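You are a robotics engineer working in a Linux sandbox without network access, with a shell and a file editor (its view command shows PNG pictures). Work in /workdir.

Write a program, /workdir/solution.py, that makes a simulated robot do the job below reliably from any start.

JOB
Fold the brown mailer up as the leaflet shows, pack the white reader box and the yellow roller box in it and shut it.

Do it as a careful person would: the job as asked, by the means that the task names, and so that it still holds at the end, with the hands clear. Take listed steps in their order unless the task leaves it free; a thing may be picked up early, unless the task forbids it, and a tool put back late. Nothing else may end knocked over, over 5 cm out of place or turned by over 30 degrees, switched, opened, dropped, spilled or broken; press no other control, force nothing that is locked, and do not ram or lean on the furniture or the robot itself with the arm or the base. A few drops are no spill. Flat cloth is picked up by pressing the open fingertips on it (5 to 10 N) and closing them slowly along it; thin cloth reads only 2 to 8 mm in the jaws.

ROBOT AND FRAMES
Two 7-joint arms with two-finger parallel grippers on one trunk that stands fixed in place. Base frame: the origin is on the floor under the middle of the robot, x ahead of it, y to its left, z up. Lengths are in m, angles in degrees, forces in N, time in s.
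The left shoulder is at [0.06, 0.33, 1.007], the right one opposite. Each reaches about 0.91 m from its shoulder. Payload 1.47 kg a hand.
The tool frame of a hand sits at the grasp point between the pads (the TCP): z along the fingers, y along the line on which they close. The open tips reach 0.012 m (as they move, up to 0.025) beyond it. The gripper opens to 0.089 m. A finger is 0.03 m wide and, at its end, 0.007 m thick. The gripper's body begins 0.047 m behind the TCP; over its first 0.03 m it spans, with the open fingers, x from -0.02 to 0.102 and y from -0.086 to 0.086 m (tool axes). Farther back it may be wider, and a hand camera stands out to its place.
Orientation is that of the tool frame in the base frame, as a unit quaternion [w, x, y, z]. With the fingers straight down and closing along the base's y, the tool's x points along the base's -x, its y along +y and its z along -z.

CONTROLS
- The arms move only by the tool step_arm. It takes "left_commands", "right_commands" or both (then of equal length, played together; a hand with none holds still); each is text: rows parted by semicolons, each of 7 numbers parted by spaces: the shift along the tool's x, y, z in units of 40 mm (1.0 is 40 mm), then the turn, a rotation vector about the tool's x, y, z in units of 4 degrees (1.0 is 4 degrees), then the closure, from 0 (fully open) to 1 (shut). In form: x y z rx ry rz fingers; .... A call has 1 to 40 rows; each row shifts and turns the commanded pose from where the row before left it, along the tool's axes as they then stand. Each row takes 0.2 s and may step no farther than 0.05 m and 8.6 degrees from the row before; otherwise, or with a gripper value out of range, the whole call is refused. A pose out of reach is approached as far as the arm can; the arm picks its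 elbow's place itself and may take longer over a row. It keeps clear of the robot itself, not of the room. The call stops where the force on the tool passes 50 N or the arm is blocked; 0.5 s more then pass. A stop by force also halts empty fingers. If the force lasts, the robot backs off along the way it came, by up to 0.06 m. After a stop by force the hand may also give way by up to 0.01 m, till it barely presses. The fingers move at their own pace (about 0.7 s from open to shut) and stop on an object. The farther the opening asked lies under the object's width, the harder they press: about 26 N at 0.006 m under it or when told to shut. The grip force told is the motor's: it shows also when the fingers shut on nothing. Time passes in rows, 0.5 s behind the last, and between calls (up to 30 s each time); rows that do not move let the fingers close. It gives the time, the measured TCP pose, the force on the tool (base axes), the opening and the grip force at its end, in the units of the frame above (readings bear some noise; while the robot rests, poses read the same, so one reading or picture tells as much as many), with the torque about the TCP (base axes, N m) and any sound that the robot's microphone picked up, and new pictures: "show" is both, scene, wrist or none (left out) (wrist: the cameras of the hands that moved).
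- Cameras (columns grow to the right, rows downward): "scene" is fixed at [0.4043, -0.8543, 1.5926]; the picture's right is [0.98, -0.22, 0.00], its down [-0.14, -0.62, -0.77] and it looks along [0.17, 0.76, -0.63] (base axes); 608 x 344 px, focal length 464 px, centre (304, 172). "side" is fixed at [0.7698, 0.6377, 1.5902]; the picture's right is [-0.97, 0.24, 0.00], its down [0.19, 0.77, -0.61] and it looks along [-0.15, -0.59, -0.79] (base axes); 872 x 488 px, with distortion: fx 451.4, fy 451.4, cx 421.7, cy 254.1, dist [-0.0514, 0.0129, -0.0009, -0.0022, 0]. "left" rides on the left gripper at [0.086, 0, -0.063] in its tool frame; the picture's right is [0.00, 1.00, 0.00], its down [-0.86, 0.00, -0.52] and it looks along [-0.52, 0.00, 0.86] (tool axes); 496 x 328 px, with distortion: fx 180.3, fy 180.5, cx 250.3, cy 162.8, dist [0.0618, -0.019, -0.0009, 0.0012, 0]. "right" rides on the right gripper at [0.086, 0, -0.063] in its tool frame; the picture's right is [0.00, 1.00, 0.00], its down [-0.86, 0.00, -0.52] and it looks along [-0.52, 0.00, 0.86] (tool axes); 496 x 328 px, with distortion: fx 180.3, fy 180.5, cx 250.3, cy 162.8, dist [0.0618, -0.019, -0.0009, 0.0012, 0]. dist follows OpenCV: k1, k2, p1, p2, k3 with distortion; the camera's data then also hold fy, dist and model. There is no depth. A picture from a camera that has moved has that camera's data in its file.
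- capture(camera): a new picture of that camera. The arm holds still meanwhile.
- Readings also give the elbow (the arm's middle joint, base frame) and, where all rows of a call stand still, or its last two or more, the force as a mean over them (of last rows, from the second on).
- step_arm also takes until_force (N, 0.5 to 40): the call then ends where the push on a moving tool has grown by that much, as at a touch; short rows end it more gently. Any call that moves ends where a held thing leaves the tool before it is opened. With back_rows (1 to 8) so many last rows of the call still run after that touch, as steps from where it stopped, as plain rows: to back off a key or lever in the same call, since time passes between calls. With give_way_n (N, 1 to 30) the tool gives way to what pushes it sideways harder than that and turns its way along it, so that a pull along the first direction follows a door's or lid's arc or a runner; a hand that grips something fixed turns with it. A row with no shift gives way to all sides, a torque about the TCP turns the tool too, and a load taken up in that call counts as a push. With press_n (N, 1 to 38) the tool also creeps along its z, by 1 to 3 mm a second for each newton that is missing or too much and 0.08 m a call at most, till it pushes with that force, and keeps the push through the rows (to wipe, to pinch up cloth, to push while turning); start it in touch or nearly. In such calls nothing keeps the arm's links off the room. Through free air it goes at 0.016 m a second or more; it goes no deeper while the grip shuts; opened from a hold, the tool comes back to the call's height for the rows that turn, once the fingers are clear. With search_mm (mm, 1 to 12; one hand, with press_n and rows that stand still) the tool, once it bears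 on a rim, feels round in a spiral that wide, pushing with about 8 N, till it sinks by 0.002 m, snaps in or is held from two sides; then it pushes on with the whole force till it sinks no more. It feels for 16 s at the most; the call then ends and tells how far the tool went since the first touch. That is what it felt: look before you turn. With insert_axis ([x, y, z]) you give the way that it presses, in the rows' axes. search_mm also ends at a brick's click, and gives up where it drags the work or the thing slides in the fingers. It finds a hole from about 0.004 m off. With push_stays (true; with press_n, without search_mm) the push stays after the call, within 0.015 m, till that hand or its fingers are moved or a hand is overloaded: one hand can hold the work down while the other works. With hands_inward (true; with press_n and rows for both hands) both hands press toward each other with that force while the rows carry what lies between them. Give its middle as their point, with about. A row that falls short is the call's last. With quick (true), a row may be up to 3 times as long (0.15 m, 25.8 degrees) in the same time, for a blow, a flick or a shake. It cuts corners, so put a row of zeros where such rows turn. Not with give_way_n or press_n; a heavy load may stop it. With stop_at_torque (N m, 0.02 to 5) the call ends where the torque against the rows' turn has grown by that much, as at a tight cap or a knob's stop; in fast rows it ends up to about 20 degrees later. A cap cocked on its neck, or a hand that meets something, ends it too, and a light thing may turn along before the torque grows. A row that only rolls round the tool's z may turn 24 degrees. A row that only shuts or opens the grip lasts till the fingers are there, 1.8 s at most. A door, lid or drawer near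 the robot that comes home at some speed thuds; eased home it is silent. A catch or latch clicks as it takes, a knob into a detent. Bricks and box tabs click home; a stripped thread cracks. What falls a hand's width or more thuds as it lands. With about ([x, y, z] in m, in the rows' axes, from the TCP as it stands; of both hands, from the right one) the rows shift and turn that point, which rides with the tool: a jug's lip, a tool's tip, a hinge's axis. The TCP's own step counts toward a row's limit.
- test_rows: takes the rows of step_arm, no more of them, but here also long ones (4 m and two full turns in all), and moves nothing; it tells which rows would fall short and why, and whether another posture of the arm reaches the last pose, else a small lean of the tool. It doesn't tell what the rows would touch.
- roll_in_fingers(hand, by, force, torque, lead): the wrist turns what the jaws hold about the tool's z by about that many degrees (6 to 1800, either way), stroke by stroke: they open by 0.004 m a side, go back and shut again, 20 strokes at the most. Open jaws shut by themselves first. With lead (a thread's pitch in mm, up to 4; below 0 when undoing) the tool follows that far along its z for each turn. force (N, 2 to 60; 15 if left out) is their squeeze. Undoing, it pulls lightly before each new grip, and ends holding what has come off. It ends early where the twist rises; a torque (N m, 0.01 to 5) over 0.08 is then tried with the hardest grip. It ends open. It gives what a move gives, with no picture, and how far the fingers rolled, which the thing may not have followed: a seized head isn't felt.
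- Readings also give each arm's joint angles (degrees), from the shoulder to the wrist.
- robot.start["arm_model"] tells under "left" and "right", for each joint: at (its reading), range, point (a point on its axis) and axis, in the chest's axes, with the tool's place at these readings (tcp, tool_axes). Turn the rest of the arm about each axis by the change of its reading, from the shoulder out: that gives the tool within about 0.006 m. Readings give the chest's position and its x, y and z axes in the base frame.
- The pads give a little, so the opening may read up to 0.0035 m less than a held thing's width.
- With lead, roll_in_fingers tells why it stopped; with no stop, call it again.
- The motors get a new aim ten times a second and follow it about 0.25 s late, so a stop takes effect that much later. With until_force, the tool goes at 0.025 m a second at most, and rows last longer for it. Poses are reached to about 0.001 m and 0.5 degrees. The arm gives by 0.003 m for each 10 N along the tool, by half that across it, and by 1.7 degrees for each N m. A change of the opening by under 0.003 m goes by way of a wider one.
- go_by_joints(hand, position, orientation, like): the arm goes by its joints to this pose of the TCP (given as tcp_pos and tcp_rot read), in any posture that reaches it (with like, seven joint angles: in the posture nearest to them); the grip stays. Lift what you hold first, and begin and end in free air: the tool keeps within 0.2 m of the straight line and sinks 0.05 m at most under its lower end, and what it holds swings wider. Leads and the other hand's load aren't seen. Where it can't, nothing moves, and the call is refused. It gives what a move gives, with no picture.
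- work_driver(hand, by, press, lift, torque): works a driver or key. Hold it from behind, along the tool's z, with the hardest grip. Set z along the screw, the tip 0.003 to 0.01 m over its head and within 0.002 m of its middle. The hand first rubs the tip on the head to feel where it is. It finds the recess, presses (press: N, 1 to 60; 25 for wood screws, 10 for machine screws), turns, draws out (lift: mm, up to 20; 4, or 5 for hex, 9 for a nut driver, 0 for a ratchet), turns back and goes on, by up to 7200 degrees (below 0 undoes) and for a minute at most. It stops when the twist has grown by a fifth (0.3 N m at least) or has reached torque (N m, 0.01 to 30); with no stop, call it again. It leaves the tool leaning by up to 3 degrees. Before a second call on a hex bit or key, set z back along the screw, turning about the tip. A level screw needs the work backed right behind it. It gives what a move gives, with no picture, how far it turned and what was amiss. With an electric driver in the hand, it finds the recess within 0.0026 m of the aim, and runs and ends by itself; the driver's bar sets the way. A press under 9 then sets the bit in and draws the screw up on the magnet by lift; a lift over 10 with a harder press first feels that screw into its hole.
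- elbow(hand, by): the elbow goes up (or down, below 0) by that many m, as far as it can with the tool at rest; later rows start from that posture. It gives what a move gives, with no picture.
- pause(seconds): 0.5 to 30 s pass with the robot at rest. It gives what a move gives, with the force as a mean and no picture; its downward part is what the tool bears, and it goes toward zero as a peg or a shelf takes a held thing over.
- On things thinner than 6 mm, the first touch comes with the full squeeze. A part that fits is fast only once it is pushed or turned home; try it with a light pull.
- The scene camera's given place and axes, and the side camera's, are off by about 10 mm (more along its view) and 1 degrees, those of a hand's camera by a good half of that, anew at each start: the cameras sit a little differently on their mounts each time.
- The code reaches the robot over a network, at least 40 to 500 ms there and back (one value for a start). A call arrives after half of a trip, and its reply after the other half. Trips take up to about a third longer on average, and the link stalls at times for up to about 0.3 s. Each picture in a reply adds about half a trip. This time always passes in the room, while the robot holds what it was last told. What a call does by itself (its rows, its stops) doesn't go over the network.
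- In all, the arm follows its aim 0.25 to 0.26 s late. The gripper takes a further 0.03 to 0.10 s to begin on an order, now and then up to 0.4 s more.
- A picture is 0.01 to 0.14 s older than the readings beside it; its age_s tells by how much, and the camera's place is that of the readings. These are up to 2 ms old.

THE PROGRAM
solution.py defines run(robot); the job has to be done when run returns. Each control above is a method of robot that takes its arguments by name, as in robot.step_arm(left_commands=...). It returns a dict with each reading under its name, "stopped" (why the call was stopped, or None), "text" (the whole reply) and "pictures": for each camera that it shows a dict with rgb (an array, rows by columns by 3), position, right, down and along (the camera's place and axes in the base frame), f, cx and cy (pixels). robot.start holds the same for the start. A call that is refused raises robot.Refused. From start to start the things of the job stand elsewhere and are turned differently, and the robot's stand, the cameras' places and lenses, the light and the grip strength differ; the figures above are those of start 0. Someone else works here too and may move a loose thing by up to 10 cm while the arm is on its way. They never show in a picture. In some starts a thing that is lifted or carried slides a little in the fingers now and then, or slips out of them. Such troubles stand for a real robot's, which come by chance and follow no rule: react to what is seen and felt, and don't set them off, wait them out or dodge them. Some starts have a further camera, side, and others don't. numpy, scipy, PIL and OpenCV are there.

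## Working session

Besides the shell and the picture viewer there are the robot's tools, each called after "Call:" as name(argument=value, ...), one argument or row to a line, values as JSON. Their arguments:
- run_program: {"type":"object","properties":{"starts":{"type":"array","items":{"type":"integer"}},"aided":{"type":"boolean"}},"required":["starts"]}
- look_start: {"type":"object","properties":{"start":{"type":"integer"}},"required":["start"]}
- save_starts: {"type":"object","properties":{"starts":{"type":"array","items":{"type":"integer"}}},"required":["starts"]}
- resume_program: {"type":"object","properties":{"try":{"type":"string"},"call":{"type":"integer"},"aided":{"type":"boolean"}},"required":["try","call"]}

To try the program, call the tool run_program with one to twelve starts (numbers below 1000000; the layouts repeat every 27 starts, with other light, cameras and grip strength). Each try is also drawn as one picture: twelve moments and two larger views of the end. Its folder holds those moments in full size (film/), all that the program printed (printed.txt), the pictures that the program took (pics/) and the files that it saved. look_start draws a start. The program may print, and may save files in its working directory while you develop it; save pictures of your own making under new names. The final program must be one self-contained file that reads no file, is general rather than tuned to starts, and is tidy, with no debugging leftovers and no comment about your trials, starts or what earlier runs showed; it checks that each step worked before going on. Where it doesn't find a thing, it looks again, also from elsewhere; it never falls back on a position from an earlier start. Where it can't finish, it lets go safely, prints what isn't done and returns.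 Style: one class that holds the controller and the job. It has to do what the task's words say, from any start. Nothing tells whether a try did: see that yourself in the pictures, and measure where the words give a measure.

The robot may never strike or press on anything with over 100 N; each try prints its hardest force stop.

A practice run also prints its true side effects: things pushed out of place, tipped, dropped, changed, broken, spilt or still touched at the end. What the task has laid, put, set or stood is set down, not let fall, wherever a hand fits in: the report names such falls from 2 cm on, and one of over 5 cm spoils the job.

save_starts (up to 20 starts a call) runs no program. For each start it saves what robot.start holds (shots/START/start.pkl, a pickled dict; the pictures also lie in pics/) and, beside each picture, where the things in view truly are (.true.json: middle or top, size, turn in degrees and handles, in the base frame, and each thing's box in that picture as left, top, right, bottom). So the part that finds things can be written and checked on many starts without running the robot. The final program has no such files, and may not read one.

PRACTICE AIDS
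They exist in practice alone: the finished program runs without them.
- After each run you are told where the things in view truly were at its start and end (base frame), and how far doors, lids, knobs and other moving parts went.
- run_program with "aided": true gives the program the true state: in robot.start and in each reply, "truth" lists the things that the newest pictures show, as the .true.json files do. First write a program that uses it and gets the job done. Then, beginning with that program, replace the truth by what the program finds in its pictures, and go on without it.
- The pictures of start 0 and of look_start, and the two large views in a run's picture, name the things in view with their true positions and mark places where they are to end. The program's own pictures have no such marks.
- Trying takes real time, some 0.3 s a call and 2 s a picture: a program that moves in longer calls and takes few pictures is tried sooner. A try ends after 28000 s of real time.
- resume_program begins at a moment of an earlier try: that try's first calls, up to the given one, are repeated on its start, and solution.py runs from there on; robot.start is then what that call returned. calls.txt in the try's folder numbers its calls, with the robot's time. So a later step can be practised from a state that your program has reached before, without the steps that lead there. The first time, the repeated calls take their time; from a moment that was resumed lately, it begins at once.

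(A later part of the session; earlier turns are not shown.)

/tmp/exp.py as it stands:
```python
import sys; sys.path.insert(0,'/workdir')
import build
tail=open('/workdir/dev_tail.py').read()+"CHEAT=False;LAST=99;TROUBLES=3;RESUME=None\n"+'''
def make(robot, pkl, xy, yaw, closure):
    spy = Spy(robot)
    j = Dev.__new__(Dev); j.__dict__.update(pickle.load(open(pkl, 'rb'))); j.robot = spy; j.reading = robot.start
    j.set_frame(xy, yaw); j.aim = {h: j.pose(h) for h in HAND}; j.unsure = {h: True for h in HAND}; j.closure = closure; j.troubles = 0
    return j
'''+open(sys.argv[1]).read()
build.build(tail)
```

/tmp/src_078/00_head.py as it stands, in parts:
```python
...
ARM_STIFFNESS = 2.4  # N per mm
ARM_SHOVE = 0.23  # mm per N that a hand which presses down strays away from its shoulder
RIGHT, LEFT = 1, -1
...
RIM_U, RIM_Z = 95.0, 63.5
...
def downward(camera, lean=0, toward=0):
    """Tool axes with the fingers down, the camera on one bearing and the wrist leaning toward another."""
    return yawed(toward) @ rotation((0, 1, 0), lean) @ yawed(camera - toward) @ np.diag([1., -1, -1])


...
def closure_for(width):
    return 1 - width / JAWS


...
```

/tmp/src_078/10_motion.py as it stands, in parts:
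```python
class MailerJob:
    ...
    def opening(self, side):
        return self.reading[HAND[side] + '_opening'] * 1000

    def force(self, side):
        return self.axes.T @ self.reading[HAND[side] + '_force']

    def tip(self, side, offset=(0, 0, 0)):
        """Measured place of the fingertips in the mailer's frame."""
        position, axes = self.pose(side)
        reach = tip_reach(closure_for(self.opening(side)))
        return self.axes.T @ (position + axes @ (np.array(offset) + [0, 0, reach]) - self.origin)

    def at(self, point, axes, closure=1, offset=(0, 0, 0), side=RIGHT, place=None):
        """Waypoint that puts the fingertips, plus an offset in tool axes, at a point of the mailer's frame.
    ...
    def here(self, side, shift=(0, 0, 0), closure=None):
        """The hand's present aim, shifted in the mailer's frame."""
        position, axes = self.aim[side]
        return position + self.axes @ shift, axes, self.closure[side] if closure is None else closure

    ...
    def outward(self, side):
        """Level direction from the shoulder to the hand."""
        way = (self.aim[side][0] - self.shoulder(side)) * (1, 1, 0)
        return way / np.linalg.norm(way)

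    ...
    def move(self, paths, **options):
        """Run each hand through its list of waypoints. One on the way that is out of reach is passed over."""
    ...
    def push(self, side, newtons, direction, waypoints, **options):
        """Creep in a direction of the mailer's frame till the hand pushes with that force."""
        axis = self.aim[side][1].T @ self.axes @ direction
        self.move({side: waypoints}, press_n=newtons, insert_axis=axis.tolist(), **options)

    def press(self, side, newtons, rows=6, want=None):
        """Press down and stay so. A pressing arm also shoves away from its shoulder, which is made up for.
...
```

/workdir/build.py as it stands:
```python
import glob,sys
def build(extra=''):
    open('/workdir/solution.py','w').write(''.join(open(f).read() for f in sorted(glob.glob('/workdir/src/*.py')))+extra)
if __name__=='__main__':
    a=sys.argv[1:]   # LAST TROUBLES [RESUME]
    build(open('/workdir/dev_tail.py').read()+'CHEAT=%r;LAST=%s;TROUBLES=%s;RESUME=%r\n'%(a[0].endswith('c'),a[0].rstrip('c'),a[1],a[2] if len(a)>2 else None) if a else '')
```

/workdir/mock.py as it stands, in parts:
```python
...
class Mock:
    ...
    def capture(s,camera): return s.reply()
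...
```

```bash
cd /workdir; for s in 082_start3005 082_start2997 082_start3007; do echo $s; grep -n "square_walls\|drag_ears\|ease_ears\|pinch_ears\|straddle_ears\|leave_ears\|pull_up" runs/$s/log.txt | grep -v LOOK | head -32 | python -c "
import sys,re
for l in sys.stdin:
    a=l.split('G')[0] if False else l
    head=re.match(r'\d+:\s*(\S+)\s+(\S+)\s+(R .*?G\d+,\d+)',l)
    if not head: continue
    print(head.group(2), head.group(3), *re.findall(r' ([fb]w-?\d+)',l))
"; done; grep -n "round\|%d\|now" dev_tail.py | head -20
```

```text
082_start3005
square_walls:1225 R [200.3 -31.4 209.9] 0 F[-1.1  0.1  0.1] L [-50.  -62.   19.5] 3 F[-1.5 -2.5  8. ] G23,25 fw75 bw59
square_walls:1225 R [200.1 -31.3 210.1] 0 F[0.6 0.2 0.6] L [-50.  -62.   19.5] 3 F[ 1.  -0.1  3.9] G23,24 fw75 bw59
square_walls:1227 R [102.    7.5 109. ] 36 F[-0.2 -0.4  1.2] L [-50.  -56.1  20.4] 3 F[-2.5 -0.1  3.2] G0,25 fw91 bw60
square_walls:1229 R [102.5   7.5 109.2] 36 F[-0.8  0.1  1.2] L [-49.9 -56.1  20.3] 3 F[0.9 0.2 8.9] G0,25 fw91 bw60
straddle_ears:1179 R [92.3  7.2 35.1] 8 F[ 0.6 -0.3  0.4] L [-50.8 -56.2  20.3] 3 F[-2.9 -0.7 12.5] G0,24 fw91 bw60
straddle_ears:1182 R [92.1  7.1 34. ] 8 F[ 0.2 -0.4 -0.5] L [-50.8 -56.2  20.2] 3 F[-1.5 -1.1 15.4] G0,25 fw91 bw60
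pinch_ears:1188 R [92.2  7.1 34.2] 3 F[ 0.1 -0.2 -1.6] L [-50.8 -56.3  20.2] 3 F[-0.3  0.1  9.6] G25,25 fw91 bw60
drag_ears:1199 R [92.   7.2 34. ] 3 F[-0.1 -0.3 14.6] L [-50.8 -56.1  20.2] 3 F[-0.5  2.1  8. ] G25,25 fw91 bw59
drag_ears:1199 R [92.   7.2 33.6] 3 F[-1.   0.3 23.6] L [-50.8 -56.   20.2] 3 F[-0.5  1.4  9.8] G25,25 fw91 bw60
drag_ears:1199 R [92.3  6.2 29.7] 3 F[ 0.5 -0.4 30.5] L [-50.8 -55.7  20.3] 3 F[-0.8  4.1  7.4] G25,25 fw92 bw63
drag_ears:1199 R [93.1  3.2 20.5] 3 F[-0.1 -2.2 28.3] L [-50.8 -55.8  20.2] 3 F[-2.3  2.4 13.1] G25,25 fw92 bw74
drag_ears:1199 R [93.5  1.8  9.8] 3 F[-0.7 -2.6 28.3] L [-50.6 -56.   20.1] 3 F[-1.8  3.   9.6] G26,25 fw92 bw85
drag_ears:1199 R [93.3  1.4  5.6] 3 F[ 3.6 -4.6 37.9] L [-50.6 -56.1  20. ] 3 F[-1.3  1.6 11.4] G24,25 fw92 bw90
ease_ears:1208 R [93.6  0.9  6.6] 3 F[ 0.1 -4.1  4. ] L [-50.5 -56.4  20.1] 3 F[-0.9  0.1 11. ] G26,25 fw91 bw89
ease_ears:1209 R [94.   1.1  6.8] 3 F[-2.9 -1.1 -0.6] L [-50.6 -56.5  20.1] 3 F[-0.3  1.   7.8] G25,25 fw91 bw89
ease_ears:1209 R [94.6  1.2  7.7] 3 F[-2.4 -0.1  0.5] L [-50.3 -56.5  20.3] 3 F[ 0.5 -0.8  9.8] G26,25 fw91 bw89
ease_ears:1209 R [95.3  1.3  9.6] 3 F[-1.3 -1.2  0.1] L [-49.9 -56.4  20.6] 3 F[-0.5 -1.  10.1] G25,26 fw91 bw89
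square_walls:1239 R [95.2  2.4 11.2] 3 F[ 0.1 -0.3 -0.8] L [-200.3  -28.2  209.6] 31 F[-0.3 -0.8 -0.7] G24,0 fw90 bw88
square_walls:1240 R [95.2  2.5 11.2] 3 F[-0.1  0.6 -0.2] L [-101.8    1.6  110.1] 36 F[ 0.   0.1 -0.3] G25,0 fw90 bw88
straddle_ears:1179 R [96.8 -1.  11.2] 3 F[0.3 0.8 0.2] L [-91.    1.2  10.2] 8 F[-0.3 -0.4 -0.1] G25,1 fw90 bw88
straddle_ears:1182 R [97.1 -1.6 10.8] 3 F[1.4 0.4 0.3] L [-91.1   0.7   8.6] 8 F[-0.3  0.1  2.8] G25,0 fw90
square_walls:1246 R [97.2 -2.  10.8] 3 F[ 1.6 -0.2  1.2] L [-90.3   1.5   5.4] 8 F[-1.8  0.8 19. ] G26,1 fw90
pinch_ears:1186 R [97.1 -1.8 10.4] 3 F[ 0.7  0.1 -0.2] L [-89.9   1.4   5.5] 4 F[-3.1 -0.4 22.1] G25,25 fw90
leave_ears:1213 R [ 99.4  -1.6 112.7] 22 F[-0.2 -0.1  0. ] L [-89.9   1.4   5.2] 4 F[-1.4 -0.2 21.3] G0,26 fw90 bw89
square_walls:1249 R [198.5 -33.4 212.4] 22 F[-0.1 -1.  -0.3] L [-89.9   1.4   5.1] 4 F[-2.1  0.  21.9] G0,26 fw90 bw89
leave_ears:1213 R [ 94.5 -22.6  39.4] 10 F[ 1.1  0.2 18.6] L [-100.5    0.8  107.4] 22 F[ 0.1 -0.   0.2] G28,0 fw90
082_start2997
square_walls:1225 R [200.5 -27.5 210.2] 0 F[-1.1  0.4  0.6] L [-49.  -62.1  18.6] 3 F[-0.7 -0.8 -0.3] G23,25 fw74 bw60
square_walls:1225 R [201.  -27.3 210.1] 0 F[-0.6 -0.1 -0.1] L [-48.9 -62.2  18.5] 3 F[-0.2 -0.7  0.8] G23,24 fw74 bw60
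square_walls:1227 R [101.3   5.5 109.7] 36 F[-0.1 -0.2  0.5] L [-49.1 -55.2  19.2] 3 F[-0.8 -0.1  1.7] G0,25 fw90 bw61
square_walls:1229 R [101.3   5.6 109.9] 36 F[-0.1  0.3 -0.3] L [-49.3 -55.4  17.9] 3 F[-0.1 -1.5 10.7] G0,24 fw90 bw61
straddle_ears:1179 R [91.   6.7 34.8] 8 F[ 1.  -0.4 -1.4] L [-49.  -56.8  17.7] 3 F[-1.7 -2.7 12.6] G0,24 fw91 bw61
straddle_ears:1182 R [91.1  6.4 34. ] 8 F[ 0.3 -0.3  1.5] L [-49.  -56.8  17.7] 3 F[-2.7 -1.4 12.2] G0,25 fw91 bw61
straddle_ears:1182 R [91.2  6.3 33.9] 8 F[-0.1 -0.  -1. ] L [-49.  -56.8  17.7] 3 F[-2.1  0.2 11.1] G0,25 fw91 bw61
pinch_ears:1188 R [91.3  6.7 34.1] 3 F[ 2.9 -1.2  0.6] L [-49.  -56.7  17.6] 3 F[0.2 2.8 7.2] G26,25 fw91 bw61
drag_ears:1199 R [90.8  6.9 34. ] 3 F[ 0.6 -1.  14.3] L [-49.1 -56.7  17.6] 3 F[-0.   2.6 10.2] G25,25 fw91 bw61
drag_ears:1199 R [91.8  7.  33.9] 3 F[ 0.9 -1.4 24.1] L [-49.1 -56.6  17.5] 3 F[-0.6  3.4  9.5] G25,25 fw91 bw61
drag_ears:1199 R [92.1  6.7 32.4] 3 F[ 0.7 -0.4 30.7] L [-49.1 -56.8  17.1] 3 F[0.2 3.9 9.3] G25,25 fw92 bw62
drag_ears:1199 R [94.2  4.7 23.4] 3 F[ 1.2 -2.6 31.4] L [-49.  -56.5  17. ] 3 F[-0.3  3.8  9.8] G25,25 fw92 bw71
drag_ears:1199 R [94.2  2.6 12.9] 3 F[ 3.1 -5.6 32.7] L [-49.  -56.6  17. ] 3 F[-1.1  2.9  9.1] G25,25 fw92 bw82
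drag_ears:1199 R [93.8  1.9  6. ] 3 F[ 6.3 -7.8 36.4] L [-49.  -56.6  16.9] 3 F[-1.5  2.5 11.2] G25,25 fw92 bw90
ease_ears:1208 R [94.   1.9  6.3] 3 F[ 1.5 -3.  11.1] L [-49.  -56.9  17. ] 3 F[-0.5  2.4  9.2] G25,25 fw92 bw90
ease_ears:1209 R [94.1  1.9  6.4] 3 F[ 0.8 -2.   6.3] L [-49. -57.  17.] 3 F[-2.8  2.6 10.9] G25,25 fw91 bw90
ease_ears:1209 R [94.9  1.9  6.5] 3 F[-1.5  0.5  2.6] L [-48.6 -57.1  17. ] 3 F[-1.2  1.5 11.4] G26,25 fw91 bw89
ease_ears:1209 R [96.1  0.6  6.6] 3 F[-2.7  0.6  0.5] L [-48.5 -57.4  17. ] 3 F[-1.6 -0.4 10.5] G25,25 fw91 bw89
square_walls:1239 R [96.5  1.3  8.2] 3 F[-0.2 -0.4  0.7] L [-199.   -33.3  209.7] 31 F[-0.   0.5 -0.6] G25,0 fw90 bw89
square_walls:1240 R [96.5  1.4  8.1] 3 F[ 0.1 -0.2 -0.4] L [-102.9    0.9  112. ] 36 F[-0.6  0.1 -0.7] G25,0 fw90
straddle_ears:1179 R [95.7  1.2  8.2] 3 F[ 0.2 -0.2  0.3] L [-92.7   0.8  10.3] 8 F[-0.7  0.1 -0.3] G26,0 fw90
straddle_ears:1182 R [95.7  1.1  8.1] 3 F[ 0.4  0.9 -0.4] L [-92.6   0.9   9.2] 8 F[-0.8 -0.7  1. ] G25,0
straddle_ears:1182 R [95.7  1.1  8.2] 3 F[0.2 0.2 0.2] L [-91.7   0.5   8.5] 8 F[-0.6  0.1  1.7] G25,0
square_walls:1246 R [95.7  1.   8.3] 2 F[ 0.1 -0.3  0.2] L [-91.6   1.2   5.4] 8 F[-0.2  0.1 20.3] G25,1 fw90
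pinch_ears:1186 R [95.8  0.8  8. ] 2 F[0.2 0.6 0. ] L [-91.4   1.    5.6] 4 F[-1.4 -2.2 21.5] G25,22 fw90
leave_ears:1213 R [102.    3.6 102.2] 22 F[ 0.1  1.3 -0.3] L [-91.4   1.    5.3] 4 F[-3.1 -1.5 22.8] G0,22 fw91
square_walls:1249 R [199.5 -27.3 210.5] 22 F[-0.5 -0.8  0.3] L [-91.4   1.1   5.3] 4 F[-2.4 -1.2 21.9] G0,22 fw91 bw89
leave_ears:1213 R [ 95.3 -20.   43.7] 9 F[ 4.  -2.5 17.1] L [-100.5    0.4  106.3] 22 F[-0.1  0.2 -0.5] G28,0 fw90
082_start3007
square_walls:1225 R [202.  -13.9 211.3] 0 F[0.6 0.5 0.7] L [-50.4 -61.6  18. ] 3 F[ 1.  -0.2 -0.2] G18,18 fw75 bw62
square_walls:1225 R [201.8 -14.6 210. ] 0 F[ 1.4 -0.1 -0.2] L [-50.4 -61.5  18. ] 3 F[ 0.3 -0.4  0.2] G18,19 fw75 bw62
square_walls:1227 R [101.3   6.3 110.1] 36 F[-0.2  0.6  0.2] L [-49.9 -55.3  19. ] 3 F[ 0.  -0.2  0.8] G0,19 fw90 bw62
square_walls:1229 R [101.7   6.  110.3] 36 F[ 0.6 -0.1 -0.7] L [-49.9 -55.2  18.5] 3 F[ 0.6 -0.4  8.4] G0,18 fw90 bw62
straddle_ears:1179 R [91.   7.1 34.9] 10 F[-0.  -1.  -0.3] L [-51.1 -56.5  18.1] 3 F[-0.8 -1.8 12.4] G0,19 fw91 bw62
straddle_ears:1182 R [91.4  7.  34.2] 10 F[-0.2  0.7  0. ] L [-51.1 -56.5  18.1] 3 F[-0.7 -0.5 12.1] G0,19 fw91 bw62
straddle_ears:1182 R [91.6  6.6 33. ] 10 F[ 0.9 -0.3 -0.7] L [-51.1 -56.5  18. ] 3 F[-0.1 -0.6 10.3] G0,20 fw91 bw62
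straddle_ears:1182 R [91.6  6.6 33. ] 10 F[ 1.1  0.2 -1.1] L [-51.1 -56.5  18. ] 3 F[-0.1 -0.7 10.4] G0,19 fw91 bw62
pinch_ears:1188 R [91.9  6.6 34.5] 3 F[ 0.2  0.3 -0.6] L [-51.1 -56.5  17.9] 3 F[ 0.1 -1.8 10.4] G20,19 fw91 bw62
drag_ears:1199 R [91.5  6.8 34.3] 3 F[ 1.4  0.9 13.9] L [-51.1 -56.4  17.9] 3 F[-0.2  2.4  8.1] G19,20 fw91 bw62
drag_ears:1199 R [92.5  5.6 29. ] 3 F[ 1.6 -0.6 19.8] L [-51.  -56.2  18. ] 3 F[0.9 2.4 9. ] G20,19 fw92 bw67
drag_ears:1199 R [94.1  2.2 10.2] 3 F[ 0.9 -2.3 19.9] L [-51.  -56.   17.6] 4 F[0.1 3.3 9.6] G20,20 fw92 bw85
drag_ears:1199 R [93.1  2.3  5.2] 3 F[ 6.2 -6.7 38.2] L [-51.  -56.2  17.5] 4 F[1.1 4.3 9.3] G19,19 fw92 bw90
ease_ears:1208 R [93.1  2.   6. ] 3 F[ 0.6 -2.9  8.7] L [-51.1 -56.6  17.2] 3 F[ 0.7  1.  10.6] G19,19 fw91 bw89
ease_ears:1209 R [93.3  2.   6.1] 3 F[-1.7 -0.6  3.3] L [-51.1 -56.7  17.2] 3 F[ 0.7  0.1 10.8] G19,19 fw91 bw89
ease_ears:1209 R [94.1  1.8  6.3] 3 F[-2.6  1.   0.6] L [-51.1 -56.8  17.2] 3 F[-0.9 -1.6 10.7] G20,18 fw91 bw89
ease_ears:1209 R [94.7  0.6  7.1] 3 F[-2.9  0.7 -0.1] L [-51.2 -57.4  17.6] 3 F[-0.9 -0.7  9.8] G20,19 fw90 bw89
square_walls:1239 R [96.   2.1  9. ] 3 F[ 0.7  0.7 -0.3] L [-196.5  -44.8  209.8] 31 F[ 0.1  0.6 -0.5] G19,0 fw90 bw88
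square_walls:1240 R [96.   2.1  9. ] 3 F[ 0.3 -0.7 -0.7] L [-103.     1.2  111. ] 36 F[ 0.1 -0.3  0.3] G19,0 fw90 bw88
straddle_ears:1179 R [96.5  0.9  9. ] 3 F[ 0.5 -0.5 -0.1] L [-91.7   0.3  11. ] 9 F[-0.3 -0.2 -0.2] G19,1 fw90 bw88
straddle_ears:1182 R [96.6  1.   9. ] 3 F[0.3 0.2 0.4] L [-91.8   0.2   8.5] 9 F[-0.6  0.2  0.5] G19,0
square_walls:1246 R [96.7  0.7  9. ] 3 F[0.4 0.3 0.2] L [-92.    1.    5.4] 9 F[-1.  -2.4 20. ] G19,1 fw90
pinch_ears:1186 R [96.7  0.8  8.9] 3 F[ 0.4  0.7 -0.3] L [-92.1   1.3   5.5] 3 F[-3.  -1.4 20.5] G19,14 fw90
leave_ears:1213 R [102.1   1.5 104.7] 22 F[ 0.2  0.4 -0.2] L [-91.9   1.4   5.3] 3 F[-2.1 -1.9 22.8] G0,14 fw90
square_walls:1249 R [202.4 -12.7 209.5] 22 F[-0.7 -0.3  0. ] L [-91.9   1.5   5.2] 3 F[-1.5 -2.  23.1] G0,14 fw90 bw89
leave_ears:1213 R [ 95.  -21.7  40.9] 10 F[ 2.3 -0.8 20.6] L [-100.5   -0.   105.8] 22 F[-0.1 -0.2 -0.5] G22,0 fw90
24:        return '%s:%d' % (f.f_code.co_name, f.f_lineno)
25:    def true(s): return {n[13:]: x['now'] for n, x in s.robot.new.items() if 'now' in x and n.startswith('brown mailer')}
63:        pickle.dump({k: v for k, v in s.__dict__.items() if k not in ('robot', 'reading')} | dict(first=i), open('stage%d.pkl' % i, 'wb'))
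```

```bash
cd /workdir; grep -nE "^ *(20[5-9]|21[0-9]|22[0-2])\b" runs/079_start3005/calls.txt | cut -c1-220
```

```text
205:205 353.8 s capture
206:206 354.1 s capture
207:207 356.3 s go_by_joints
208:208 357.9 s step_arm
209:209 358.1 s capture
210:210 358.3 s capture
211:211 359.9 s step_arm
212:212 367.6 s step_arm
213:213 370.1 s step_arm
214:214 372.7 s step_arm
215:215 375.3 s step_arm
216:216 377.4 s step_arm
217:217 378.3 s step_arm
218:218 379.3 s step_arm
219:219 381.9 s step_arm
220:220 383.8 s step_arm
221:221 385.0 s step_arm
222:222 386.8 s step_arm
```

```bash
cd /workdir; cat > /tmp/e1.py <<'EOF'
STEPS = ((31, 10), (26, 11), (21, 13), (17, 15), (13, 17), (10, 19))
def run(robot):
    print(robot.start['text'][:600])
    j = make(robot, '/workdir/runs/082_start3005/stage9.pkl', (381.5, -14.5), -90.6, {RIGHT: closure_for(38), LEFT: 1})
    j.aim[LEFT] = (j.aim[LEFT][0] - (0, 0, 20.5 / ARM_STIFFNESS) - ARM_SHOVE * 20.5 * j.outward(LEFT), j.aim[LEFT][1])
    j.clicks = 0; side = RIGHT
    def above(z, closure):
        return j.at((RIM_U, -30, z), downward(-90), closure, side=side)
    def closing(width, z):
        return j.at((100.5 - width / 2, -30, z), downward(-90), closure_for(width), side=side)
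    print('0', j.tip(side), j.force(side), j.opening(side))
    j.move({side: [closing(*step) for step in STEPS]})
    print('1', j.tip(side), j.force(side), j.opening(side), j.reading['stopped'])
    j.move({side: [above(20, 1)] * 2})
    j.press(side, 34, 10)
    print('A', j.clicks, j.tip(side), j.force(side), j.opening(side))
EOF
python /tmp/exp.py /tmp/e1.py; sed -n 172,178p runs/082_start3005/log.txt | cut -c1-200
```

```text
 331.4 roll_side:1304 R [ 78.6 -30.2  89.1] 0 F[3.  0.2 1. ] L [-92.5   0.1   5.1] 4 F[-1.4  0.9 20.2] G23,25 lfe93 lbe92 low25 riw13 rwt35 lwt1 rfe90 row90 liw1 rbe90 fw91
 334.1 roll_side:1304 R [ 88.2 -30.6  63.9] 65 F[-0.2 -0.1  1.4] L [-92.5  -0.    5.1] 4 F[-0.7 -0.4 21.2] G0,25 lfe93 lbe92 low25 rwt84 riw10 rfe89 row87 lwt1 rbe89 liw1 fw91
 336.3 roll_side:1304 R [ 81.4 -31.   13.7] 38 F[-1.2  0.6  0. ] L [-92.6   0.    5.1] 4 F[-1.4 -0.2 20.3] G1,25 rfe90 lfe93 riw50 lbe92 row90 low25 rwt99 lwt1 rbe90 fw91 liw1 llw1 
   !! stopped in row 7 (right hand): the held thing left the tool; the commanded pose is now the measured one
 337.2 roll_side:1304 R [ 81.7 -29.6  11.4] 38 F[-0.9 -1.8  0.9] L [-92.6   0.    5.1] 4 F[-0.3  0.2 19.7] G0,25 rfe90 lfe93 riw51 lbe92 row90 low25 rwt99 lwt1 rbe90 fw91 liw1 llw1
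 339.0 roll_side:1304 R [ 94.9 -29.7  17.8] 11 F[-1.4  0.1 -3.4] L [-92.6   0.    5.1] 4 F[-4.2 -1.7 22.8] G5,26 rfe90 lfe93 riw109 row90 lbe93 low25 rwt69 rbe90 lwt1 liw1 fw91 llw1
 340.2 latch:1319 R [ 95.6 -30.   17.9] 10 F[ 0.5 -1.6 -3.6] L [-92.4   0.    5. ] 4 F[-3.9 -1.5 23.5] G28,25 rfe90 lfe93 riw110 row90 lbe92 low25 rwt70 rbe90 lwt1 liw1 fw91 llw1
```

Call:
resume_program(
  try="079_start3005",
  call=215,
  aided=true,
)

```text
start 3005: the program ran to its end; ended at 381 s after 3 calls; force stops 0; side effects: spares is still touched; spares left front ear is still touched; spares left back ear is still touched; spares right side is still touched; spares right inner is still touched; spares left side is still touched; picture: runs/090_start3005/film.png
truly, at the start (base frame, m): brown mailer middle [0.346, -0.018, 0.741], turned -106.0 degrees; white reader box middle [0.62, -0.309, 0.749], turned -151.0 degrees; brown mailer inside top [0.349, -0.019, 0.743], turned -106.0 degrees; yellow roller box middle [0.616, 0.249, 0.749], turned 117.0 degrees; brown mailer left inner wall middle [0.4, 0.171, 0.741], turned to 0.0 degrees (shut 90.0, open 0.0); spare printer module middle [0.439, 0.268, 0.756], turned -81.0 degrees; brown mailer left wall top middle [0.39, 0.139, 0.741], turned to 0.0 degrees (shut 90.0, open 0.0); brown mailer left outer wall middle [0.381, 0.106, 0.741], turned to -0.0 degrees (shut 90.0, open 0.0); brown mailer left back ear middle [0.461, 0.074, 0.741], turned to 0.0 degrees (shut 90.0, open 0.0); brown mailer left front ear middle [0.296, 0.121, 0.741], turned to -0.0 degrees (shut 90.0, open 0.0); brown mailer left lid wing middle [0.542, 0.04, 0.741], turned to 0.0 degrees (shut 90.0, open 0.0); red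 keypad box middle [0.305, 0.319, 0.749], turned -91.0 degrees; green display box middle [0.356, -0.305, 0.749], turned -52.0 degrees; brown mailer right back ear middle [0.395, -0.157, 0.741], turned to 0.0 degrees (shut 90.0, open 0.0); blue battery middle [0.515, -0.232, 0.749], turned -92.0 degrees; brown mailer back wall middle [0.429, -0.042, 0.741], turned to -0.0 degrees (shut 90.0, open 0.0)
truly, at the end (base frame, m): brown mailer middle [0.381, -0.015, 0.741], turned -91.0 degrees; white reader box middle [0.62, -0.309, 0.749], turned -151.0 degrees; yellow roller box middle [0.616, 0.249, 0.749], turned 117.0 degrees; brown mailer right front ear middle [0.349, -0.109, 0.77], turned to 89.6 degrees (shut 90.0, open 0.0); brown mailer left front ear middle [0.352, 0.08, 0.77], turned to 91.1 degrees (shut 90.0, open 0.0); brown mailer right inner wall middle [0.38, -0.107, 0.775], turned to 111.6 degrees (shut 90.0, open 0.0); brown mailer right outer wall middle [0.38, -0.113, 0.772], turned to 90.0 degrees (shut 90.0, open 0.0); brown mailer left back ear middle [0.414, 0.079, 0.77], turned to 91.0 degrees (shut 90.0, open 0.0); brown mailer right wall top middle [0.38, -0.11, 0.804], turned to 68.4 degrees (shut 90.0, open 0.0); brown mailer left outer wall middle [0.383, 0.113, 0.751], turned to 18.0 degrees (shut 90.0, open 0.0); brown mailer right back ear middle [0.411, -0.11, 0.77], turned to 89.6 degrees (shut 90.0, open 0.0); brown mailer left wall top middle [0.384, 0.145, 0.761], turned to 1.0 degrees (shut 90.0, open 0.0); brown mailer left inner wall middle [0.384, 0.176, 0.773], turned to 1.1 degrees (shut 90.0, open 0.0); brown mailer front wall middle [0.326, -0.014, 0.772], turned to 91.4 degrees (shut 90.0, open 0.0); brown mailer left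 lid wing middle [0.44, 0.094, 0.858], turned to -1.0 degrees (shut 90.0, open 0.0); brown mailer back wall middle [0.438, -0.016, 0.772], turned to 90.4 degrees (shut 90.0, open 0.0)
truly, parts that move: brown mailer left inner wall turns from 90 (shut) to 0 (open) degrees: 0 at the start, 0 to 1.1 on the way, 1.1 at the end; brown mailer left wall top turns from 90 (shut) to 0 (open) degrees: 0 at the start, 0 to 1 on the way, 1 at the end; brown mailer left outer wall turns from 90 (shut) to 0 (open) degrees: -0 at the start, -0 to 18 on the way, 18 at the end; brown mailer left back ear turns from 90 (shut) to 0 (open) degrees: 0 at the start, 0 to 91.1 on the way, 91 at the end; brown mailer left front ear turns from 90 (shut) to 0 (open) degrees: -0 at the start, -0 to 91.2 on the way, 91.1 at the end; brown mailer left lid wing turns from 90 (shut) to 0 (open) degrees: 0 at the start, -1 to 0 on the way, -1 at the end; brown mailer right back ear turns from 90 (shut) to 0 (open) degrees: 0 at the start, 0 to 89.6 on the way, 89.6 at the end; brown mailer back wall turns from 90 (shut) to 0 (open) degrees: -0 at the start, -0 to 90.4 on the way, 90.4 at the end
clock: 375.3
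left_tcp_pos: [0.3805, 0.0795, 0.7697]
left_tcp_rot: [0.081, 0.004, 0.997, -0.002]
left_force: [-0.8, 2.7, 20.3]
left_still pressing with: 22
left_moment: [0.16, 0.14, 0.05]
left_opening: 0.0031
left_grip_force: 25.2
left_joint angles: [33.2, 8.6, 4.5, 147.9, -21.2, 17.1, -122.9]
left_elbow: [0.137, 0.2722, 1.2894]
right_tcp_pos: [0.3491, -0.0952, 0.7758]
right_tcp_rot: [-0.003, 0.007, 1.0, 0.0]
right_force: [0.8, 1.3, -0.1]
right_moment: [0.04, -0.01, -0.02]
right_opening: 0.0384
right_grip_force: 0.9
right_joint angles: [47.3, 4.6, -8.0, 149.0, 1.7, 26.7, -141.5]
right_elbow: [0
0 [ 81.  -31.7  11.8] [-1.3  0.8 -0.1] 38.4
1 [ 95.1 -28.5  18.4] [-2.3  1.1 -0.7] 10.200000000000001 None
A 0 [ 95.4 -29.4  15.7] [ 1.7 -2.8 35.2] 9.299999999999999
```

```bash
cd /workdir; cat runs/090_start3005/log.txt | cut -c1-300
```

```text
 377.1 run:1805 R [ 95.1 -28.5  18.4] 10 F[-2.3  1.1 -0.7] L [-93.9   2.    5.6] 3 F[-2.3 -0.6 21.6] G1,26 lfe91 riw112 row90 lbe91 rwt67 low18 rbe90 lwt1 liw1 fw91 llw-1 bw90
 378.3 run:1807 R [ 95.1 -29.5  18. ] 9 F[-2.1  0.6  0.6] L [-93.8   2.    5.5] 3 F[-2.  -0.8 20.8] G28,25 lfe91 riw113 row90 lbe91 rwt67 low18 rbe90 lwt1 liw1 fw91 llw-1 bw90
 381.0 run:1808 R [ 95.4 -29.4  15.7] 9 F[ 1.7 -2.8 35.2] L [-93.7   2.1   5.5] 3 F[-0.7 -1.8 22.6] G28,25 lfe91 riw112 row90 lbe91 rwt68 low18 rbe90 lwt1 liw1 fw91 llw-1 bw90
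```

```bash
cd /workdir; cat > /tmp/mk.py <<'EOF'
import sys,subprocess
steps,zs=sys.argv[1],sys.argv[2]
open('/tmp/e1.py','w').write('''STEPS = %s
def run(robot):
    j = make(robot, '/workdir/runs/082_start3005/stage9.pkl', (381.5, -14.5), -90.6, {RIGHT: closure_for(38), LEFT: 1})
    j.aim[LEFT] = (j.aim[LEFT][0] - (0, 0, 20.5 / ARM_STIFFNESS) - ARM_SHOVE * 20.5 * j.outward(LEFT), j.aim[LEFT][1])
    j.clicks = 0; side = RIGHT
    def above(z, closure):
        return j.at((RIM_U, -30, z), downward(-90), closure, side=side)
    def closing(width, z):
        return j.at((100.5 - width / 2, -30, z), downward(-90), closure_for(width), side=side)
    for part in STEPS:
        j.move({side: [closing(*step) for step in part]})
    j.move({side: [above(*z) for z in %s]})
    j.press(side, 34, 10)
    print('A', j.clicks, j.tip(side), j.force(side), j.opening(side))
''' % (steps,zs))
subprocess.run(['python','/tmp/exp.py','/tmp/e1.py'])
EOF
python /tmp/mk.py "(((31,10),(26,13),(21,18)),((18,23),(16,25)),((14,23),(12,20),(10,17)))" "((17,1),(16,1))"
```

```text
(no output)
```

Call:
resume_program(
  try="079_start3005",
  call=215,
  aided=true,
)

```text
start 3005: the program ran to its end; ended at 383 s after 5 calls; force stops 0; side effects: spares is still touched; spares left front ear is still touched; spares left back ear is still touched; spares right side is still touched; spares right inner is still touched; spares left side is still touched; picture: runs/091_start3005/film.png
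truly, at the start (base frame, m): brown mailer middle [0.346, -0.018, 0.741], turned -106.0 degrees; white reader box middle [0.62, -0.309, 0.749], turned -151.0 degrees; brown mailer inside top [0.349, -0.019, 0.743], turned -106.0 degrees; yellow roller box middle [0.616, 0.249, 0.749], turned 117.0 degrees; brown mailer left inner wall middle [0.4, 0.171, 0.741], turned to 0.0 degrees (shut 90.0, open 0.0); spare printer module middle [0.439, 0.268, 0.756], turned -81.0 degrees; brown mailer left wall top middle [0.39, 0.139, 0.741], turned to 0.0 degrees (shut 90.0, open 0.0); brown mailer left outer wall middle [0.381, 0.106, 0.741], turned to -0.0 degrees (shut 90.0, open 0.0); brown mailer left back ear middle [0.461, 0.074, 0.741], turned to 0.0 degrees (shut 90.0, open 0.0); brown mailer left front ear middle [0.296, 0.121, 0.741], turned to -0.0 degrees (shut 90.0, open 0.0); brown mailer left lid wing middle [0.542, 0.04, 0.741], turned to 0.0 degrees (shut 90.0, open 0.0); red keypad box middle [0.305, 0.319, 0.749], turned -91.0 degrees; green display box middle [0.356, -0.305, 0.749], turned -52.0 degrees; brown mailer right back ear middle [0.395, -0.157, 0.741], turned to 0.0 degrees (shut 90.0, open 0.0); blue battery middle [0.515, -0.232, 0.749], turned -92.0 degrees; brown mailer back wall middle [0.429, -0.042, 0.741], turned to -0.0 degrees (shut 90.0, open 0.0)
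truly, at the end (base frame, m): brown mailer middle [0.382, -0.015, 0.741], turned -91.0 degrees; white reader box middle [0.62, -0.309, 0.749], turned -151.0 degrees; yellow roller box middle [0.616, 0.249, 0.749], turned 117.0 degrees; brown mailer right front ear middle [0.35, -0.109, 0.77], turned to 89.6 degrees (shut 90.0, open 0.0); brown mailer left front ear middle [0.352, 0.08, 0.77], turned to 91.1 degrees (shut 90.0, open 0.0); brown mailer right inner wall middle [0.38, -0.107, 0.775], turned to 112.0 degrees (shut 90.0, open 0.0); brown mailer right outer wall middle [0.38, -0.113, 0.772], turned to 90.1 degrees (shut 90.0, open 0.0); brown mailer left back ear middle [0.414, 0.079, 0.77], turned to 91.1 degrees (shut 90.0, open 0.0); brown mailer right wall top middle [0.38, -0.11, 0.804], turned to 68.0 degrees (shut 90.0, open 0.0); brown mailer left outer wall middle [0.383, 0.113, 0.751], turned to 18.0 degrees (shut 90.0, open 0.0); brown mailer right back ear middle [0.412, -0.11, 0.77], turned to 89.6 degrees (shut 90.0, open 0.0); brown mailer left wall top middle [0.384, 0.145, 0.761], turned to 1.0 degrees (shut 90.0, open 0.0); brown mailer left inner wall middle [0.384, 0.176, 0.773], turned to 1.1 degrees (shut 90.0, open 0.0); brown mailer front wall middle [0.326, -0.014, 0.772], turned to 91.4 degrees (shut 90.0, open 0.0); brown mailer left lid wing middle [0.44, 0.094, 0.858], turned to -1.0 degrees (shut 90.0, open 0.0); brown mailer back wall middle [0.438, -0.015, 0.772], turned to 90.5 degrees (shut 90.0, open 0.0)
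truly, parts that move: brown mailer left inner wall turns from 90 (shut) to 0 (open) degrees: 0 at the start, 0 to 1.1 on the way, 1.1 at the end; brown mailer left wall top turns from 90 (shut) to 0 (open) degrees: 0 at the start, 0 to 1 on the way, 1 at the end; brown mailer left outer wall turns from 90 (shut) to 0 (open) degrees: -0 at the start, -0 to 18 on the way, 18 at the end; brown mailer left back ear turns from 90 (shut) to 0 (open) degrees: 0 at the start, 0 to 91.1 on the way, 91.1 at the end; brown mailer left front ear turns from 90 (shut) to 0 (open) degrees: -0 at the start, -0 to 91.2 on the way, 91.1 at the end; brown mailer left lid wing turns from 90 (shut) to 0 (open) degrees: 0 at the start, -1 to 0 on the way, -1 at the end; brown mailer right back ear turns from 90 (shut) to 0 (open) degrees: 0 at the start, 0 to 89.7 on the way, 89.6 at the end; brown mailer back wall turns from 90 (shut) to 0 (open) degrees: -0 at the start, -0 to 90.5 on the way, 90.5 at the end
A 0 [ 95.4 -29.3  17.2] [ 0.3 -3.5 34.5] 9.2
```

```bash
cd /workdir; cat runs/091_start3005/log.txt | cut -c1-300
```

```text
 376.5 run:1804 R [ 89.8 -29.2  17.3] 21 F[-2.4  1.3 -0.4] L [-93.9   2.    5.6] 3 F[-2.  -0.9 21.9] G1,26 lfe91 riw99 row90 lbe91 rwt67 low18 rbe90 lwt1 fw91 liw1 llw-1 bw90
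 377.5 run:1804 R [ 92.5 -29.7  24.3] 16 F[-1.3 -0.8 -0.4] L [-93.8   2.    5.6] 3 F[-2.1 -1.  20.8] G1,25 lfe91 riw106 lbe91 row90 rwt66 low18 rbe90 lwt1 liw1 fw91 llw-1 bw90
 378.8 run:1804 R [ 95.8 -29.4  17.9] 10 F[-2.2 -0.1  1.4] L [-93.8   2.    5.5] 3 F[-1.1 -0.4 20.5] G1,25 lfe91 riw113 row90 lbe91 rwt66 low18 rbe90 lwt1 liw1 fw91 llw-1 bw90
 380.1 run:1805 R [ 95.4 -29.5  17.6] 9 F[-0.7  1.   3.6] L [-93.7   2.    5.5] 3 F[-1.6 -0.7 21.1] G28,26 lfe91 riw113 row90 lbe91 rwt67 low18 rbe90 lwt1 liw1 fw91 llw-1 bw90
 382.7 run:1806 R [ 95.4 -29.3  17.2] 9 F[ 0.3 -3.5 34.5] L [-93.8   2.1   5.5] 3 F[-1.2 -1.4 23.3] G28,25 lfe91 riw112 row90 lbe91 rwt68 low18 rbe90 lwt1 liw1 fw91 llw-1 bw90
```

```bash
cd /workdir; cat > /tmp/e1.py <<'EOF'
STEPS = ((31, 10), (26, 11), (21, 13), (17, 15), (13, 17), (10, 19))
def run(robot):
    j = make(robot, '/workdir/runs/082_start3005/stage9.pkl', (381.5, -14.5), -90.6, {RIGHT: closure_for(38), LEFT: 1})
    j.aim[LEFT] = (j.aim[LEFT][0] - (0, 0, 20.5 / ARM_STIFFNESS) - ARM_SHOVE * 20.5 * j.outward(LEFT), j.aim[LEFT][1])
    j.clicks = 0; side = RIGHT
    def above(z, closure):
        return j.at((RIM_U, -30, z), downward(-90), closure, side=side)
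    def closing(width, z):
        return j.at((100.5 - width / 2, -30, z), downward(-90), closure_for(width), side=side)
    def tr(k):
        seen = {}
        for c in ('scene', 'left', 'right'):
            t = robot.capture(camera=c).get('truth')
            for x in (t['things'] if isinstance(t, dict) else t or []): seen[x['name']] = x
        print(k, j.clicks, j.tip(side), j.opening(side), {''.join(w[0] for w in n[13:].split()): round(x['now'], 1) for n, x in seen.items() if 'now' in x and n.startswith('brown mailer')})
    tr(0)
    j.move({side: [closing(*step) for step in STEPS]})
    j.move({side: [above(20, 1)] * 2})
    j.press(side, 34, 10)
    tr('A')
    j.move({side: [above(16, 1), above(16, 0.83), above(16, 0.83)] + [closing(*s) for s in ((17, 15), (21, 13), (26, 11), (31, 10))]})
    tr('open')
    j.push(LEFT, 20, (0, 0, -1), [j.here(LEFT, closure=0.88)] * 4, push_stays=True)
    tr('loose')
    j.move({side: [closing(*step) for step in STEPS[1:]]})
    tr('closed')
    j.move({side: [above(20, 1)] * 2})
    j.press(side, 34, 10)
    tr('B')
EOF
python /tmp/exp.py /tmp/e1.py
```

```text
(no output)
```

Call:
resume_program(
  try="079_start3005",
  call=215,
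  aided=true,
)

```text
start 3005: the program ran to its end; ended at 399 s after 26 calls; force stops 0; side effects: spares is still touched; spares left front ear is still touched; spares left back ear is still touched; spares right side is still touched; spares right inner is still touched; spares left side is still touched; picture: runs/092_start3005/film.png
truly, at the start (base frame, m): brown mailer middle [0.346, -0.018, 0.741], turned -106.0 degrees; white reader box middle [0.62, -0.309, 0.749], turned -151.0 degrees; brown mailer inside top [0.349, -0.019, 0.743], turned -106.0 degrees; yellow roller box middle [0.616, 0.249, 0.749], turned 117.0 degrees; brown mailer left inner wall middle [0.4, 0.171, 0.741], turned to 0.0 degrees (shut 90.0, open 0.0); spare printer module middle [0.439, 0.268, 0.756], turned -81.0 degrees; brown mailer left wall top middle [0.39, 0.139, 0.741], turned to 0.0 degrees (shut 90.0, open 0.0); brown mailer left outer wall middle [0.381, 0.106, 0.741], turned to -0.0 degrees (shut 90.0, open 0.0); brown mailer left back ear middle [0.461, 0.074, 0.741], turned to 0.0 degrees (shut 90.0, open 0.0); brown mailer left front ear middle [0.296, 0.121, 0.741], turned to -0.0 degrees (shut 90.0, open 0.0); brown mailer left lid wing middle [0.542, 0.04, 0.741], turned to 0.0 degrees (shut 90.0, open 0.0); red keypad box middle [0.305, 0.319, 0.749], turned -91.0 degrees; green display box middle [0.356, -0.305, 0.749], turned -52.0 degrees; brown mailer right back ear middle [0.395, -0.157, 0.741], turned to 0.0 degrees (shut 90.0, open 0.0); blue battery middle [0.515, -0.232, 0.749], turned -92.0 degrees; brown mailer back wall middle [0.429, -0.042, 0.741], turned to -0.0 degrees (shut 90.0, open 0.0)
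truly, at the end (base frame, m): brown mailer middle [0.383, -0.016, 0.741], turned -90.0 degrees; white reader box middle [0.62, -0.309, 0.749], turned -151.0 degrees; yellow roller box middle [0.616, 0.249, 0.749], turned 117.0 degrees; brown mailer right front ear middle [0.351, -0.11, 0.77], turned to 89.7 degrees (shut 90.0, open 0.0); brown mailer left front ear middle [0.352, 0.079, 0.77], turned to 91.1 degrees (shut 90.0, open 0.0); brown mailer right outer wall middle [0.382, -0.114, 0.772], turned to 90.2 degrees (shut 90.0, open 0.0); brown mailer right inner wall middle [0.382, -0.108, 0.775], turned to 114.2 degrees (shut 90.0, open 0.0); brown mailer left back ear middle [0.415, 0.079, 0.771], turned to 91.1 degrees (shut 90.0, open 0.0); brown mailer left outer wall middle [0.383, 0.112, 0.751], turned to 17.5 degrees (shut 90.0, open 0.0); brown mailer right wall top middle [0.382, -0.11, 0.804], turned to 65.7 degrees (shut 90.0, open 0.0); brown mailer left wall top middle [0.384, 0.144, 0.761], turned to 1.0 degrees (shut 90.0, open 0.0); brown mailer left inner wall middle [0.384, 0.176, 0.772], turned to 1.1 degrees (shut 90.0, open 0.0); brown mailer front wall middle [0.327, -0.015, 0.772], turned to 91.3 degrees (shut 90.0, open 0.0); brown mailer left lid wing middle [0.441, 0.093, 0.858], turned to -1.0 degrees (shut 90.0, open 0.0); brown mailer back wall middle [0.439, -0.016, 0.772], turned to 90.0 degrees (shut 90.0, open 0.0); brown mailer right lid wing middle [0.439, -0.125, 0.858], turned to 0.2 degrees (shut 90.0, open 0.0)
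truly, parts that move: brown mailer left inner wall turns from 90 (shut) to 0 (open) degrees: 0 at the start, 0 to 1.1 on the way, 1.1 at the end; brown mailer left wall top turns from 90 (shut) to 0 (open) degrees: 0 at the start, 0 to 1 on the way, 1 at the end; brown mailer left outer wall turns from 90 (shut) to 0 (open) degrees: -0 at the start, -0 to 18 on the way, 17.5 at the end; brown mailer left back ear turns from 90 (shut) to 0 (open) degrees: 0 at the start, 0 to 91.7 on the way, 91.1 at the end; brown mailer left front ear turns from 90 (shut) to 0 (open) degrees: -0 at the start, -0 to 91.5 on the way, 91.1 at the end; brown mailer left lid wing turns from 90 (shut) to 0 (open) degrees: 0 at the start, -1 to 0 on the way, -1 at the end; brown mailer right back ear turns from 90 (shut) to 0 (open) degrees: 0 at the start, 0 to 89.6 on the way, 89.6 at the end; brown mailer back wall turns from 90 (shut) to 0 (open) degrees: -0 at the start, -0 to 90.5 on the way, 90 at the end
0 0 [ 81.  -31.7  11.8] 38.4 {'lfe': 91.2, 'riw': 82.5, 'lbe': 91.0, 'row': 89.9, 'low': 18.0, 'rwt': 68.6, 'rbe': 89.6, 'lwt': 1.0, 'fw': 91.4, 'liw': 1.1, 'llw': -1.0, 'bw': 90.4, 'rlw': 0.2, 'l': -1.3}
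A 0 [ 95.4 -29.1  14.1] 9.2 {'lfe': 91.1, 'riw': 111.3, 'row': 90.0, 'lbe': 91.1, 'low': 18.0, 'rwt': 68.8, 'lwt': 1.0, 'liw': 1.1, 'fw': 91.4, 'llw': -1.0, 'bw': 90.5, 'rlw': 0.2, 'l': -1.3, 'rfe': 89.6}
open 0 [ 86.  -32.    6.5] 31.6 {'rfe': 89.5, 'lfe': 91.1, 'riw': 98.8, 'lbe': 91.1, 'row': 88.9, 'low': 18.0, 'rwt': 61.1, 'lwt': 1.0, 'fw': 91.5, 'liw': 1.1, 'llw': -1.0, 'bw': 90.5, 'rlw': 0.2}
loose 0 [ 86.  -31.6   6.7] 31.6 {'rfe': 89.5, 'lfe': 91.2, 'riw': 99.1, 'lbe': 91.1, 'row': 88.5, 'low': 17.7, 'rwt': 60.6, 'lwt': 1.0, 'fw': 91.4, 'liw': 1.1, 'llw': -1.0, 'bw': 90.0, 'rlw': 0.2, 'l': -1.3}
closed 0 [ 93.8 -29.1  18.3] 11.4 {'lfe': 91.5, 'row': 90.4, 'riw': 119.5, 'lbe': 91.7, 'low': 17.7, 'rwt': 59.8, 'lwt': 1.0, 'fw': 91.4, 'liw': 1.1, 'bw': 90.0, 'llw': -1.0, 'rlw': 0.2, 'l': -1.3, 'rfe': 90.0}
B 0 [ 96.3 -28.8   3.1] 9.1 {'rfe': 89.7, 'lfe': 91.1, 'row': 90.2, 'riw': 114.3, 'lbe': 91.1, 'low': 17.5, 'rwt': 65.6, 'lwt': 1.0, 'liw': 1.1, 'fw': 91.3, 'llw': -1.0, 'bw': 90.0, 'rlw': 0.2}
```

```bash
cd /workdir; grep -l pull_up_back runs/0[6-8]*/log.txt; sed -n 172,207p runs/079_start3005/calls.txt | awk '{printf "%s:%s:%s  ", $1,$2,$4}'; echo; for f in $(grep -l pull_up_back runs/0[78]*/log.txt | tail -3); do echo $f; grep -B8 -A14 pull_up_back $f | python -c "
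import sys,re
for l in sys.stdin:
    head=re.match(r'\s*(\S+)\s+(\S+)\s+(R .*?G\d+,\d+)',l)
    if not head: print(l[:150].rstrip()); continue
    print(head.group(1),head.group(2), head.group(3), *re.findall(r' ([fb]w-?\d+|low\d+)',l))
"; done
```

```text
172:303.7:step_arm  173:304.9:step_arm  174:306.5:step_arm  175:308.2:step_arm  176:309.8:step_arm  177:311.4:step_arm  178:313.1:step_arm  179:314.7:step_arm  180:315.7:step_arm  181:316.5:step_arm  182:318.2:step_arm  183:319.1:step_arm  184:320.7:step_arm  185:322.2:step_arm  186:323.8:step_arm  187:329.8:go_by_joints  188:331.8:step_arm  189:332.0:capture  190:332.2:capture  191:336.4:step_arm  192:337.2:step_arm  193:338.0:step_arm  194:338.8:step_arm  195:340.1:step_arm  196:342.1:step_arm  197:343.8:step_arm  198:345.0:step_arm  199:346.2:step_arm  200:347.2:step_arm  201:348.1:step_arm  202:349.5:step_arm  203:352.1:step_arm  204:353.7:step_arm  205:353.8:capture  206:354.1:capture  207:356.3:go_by_joints  
```

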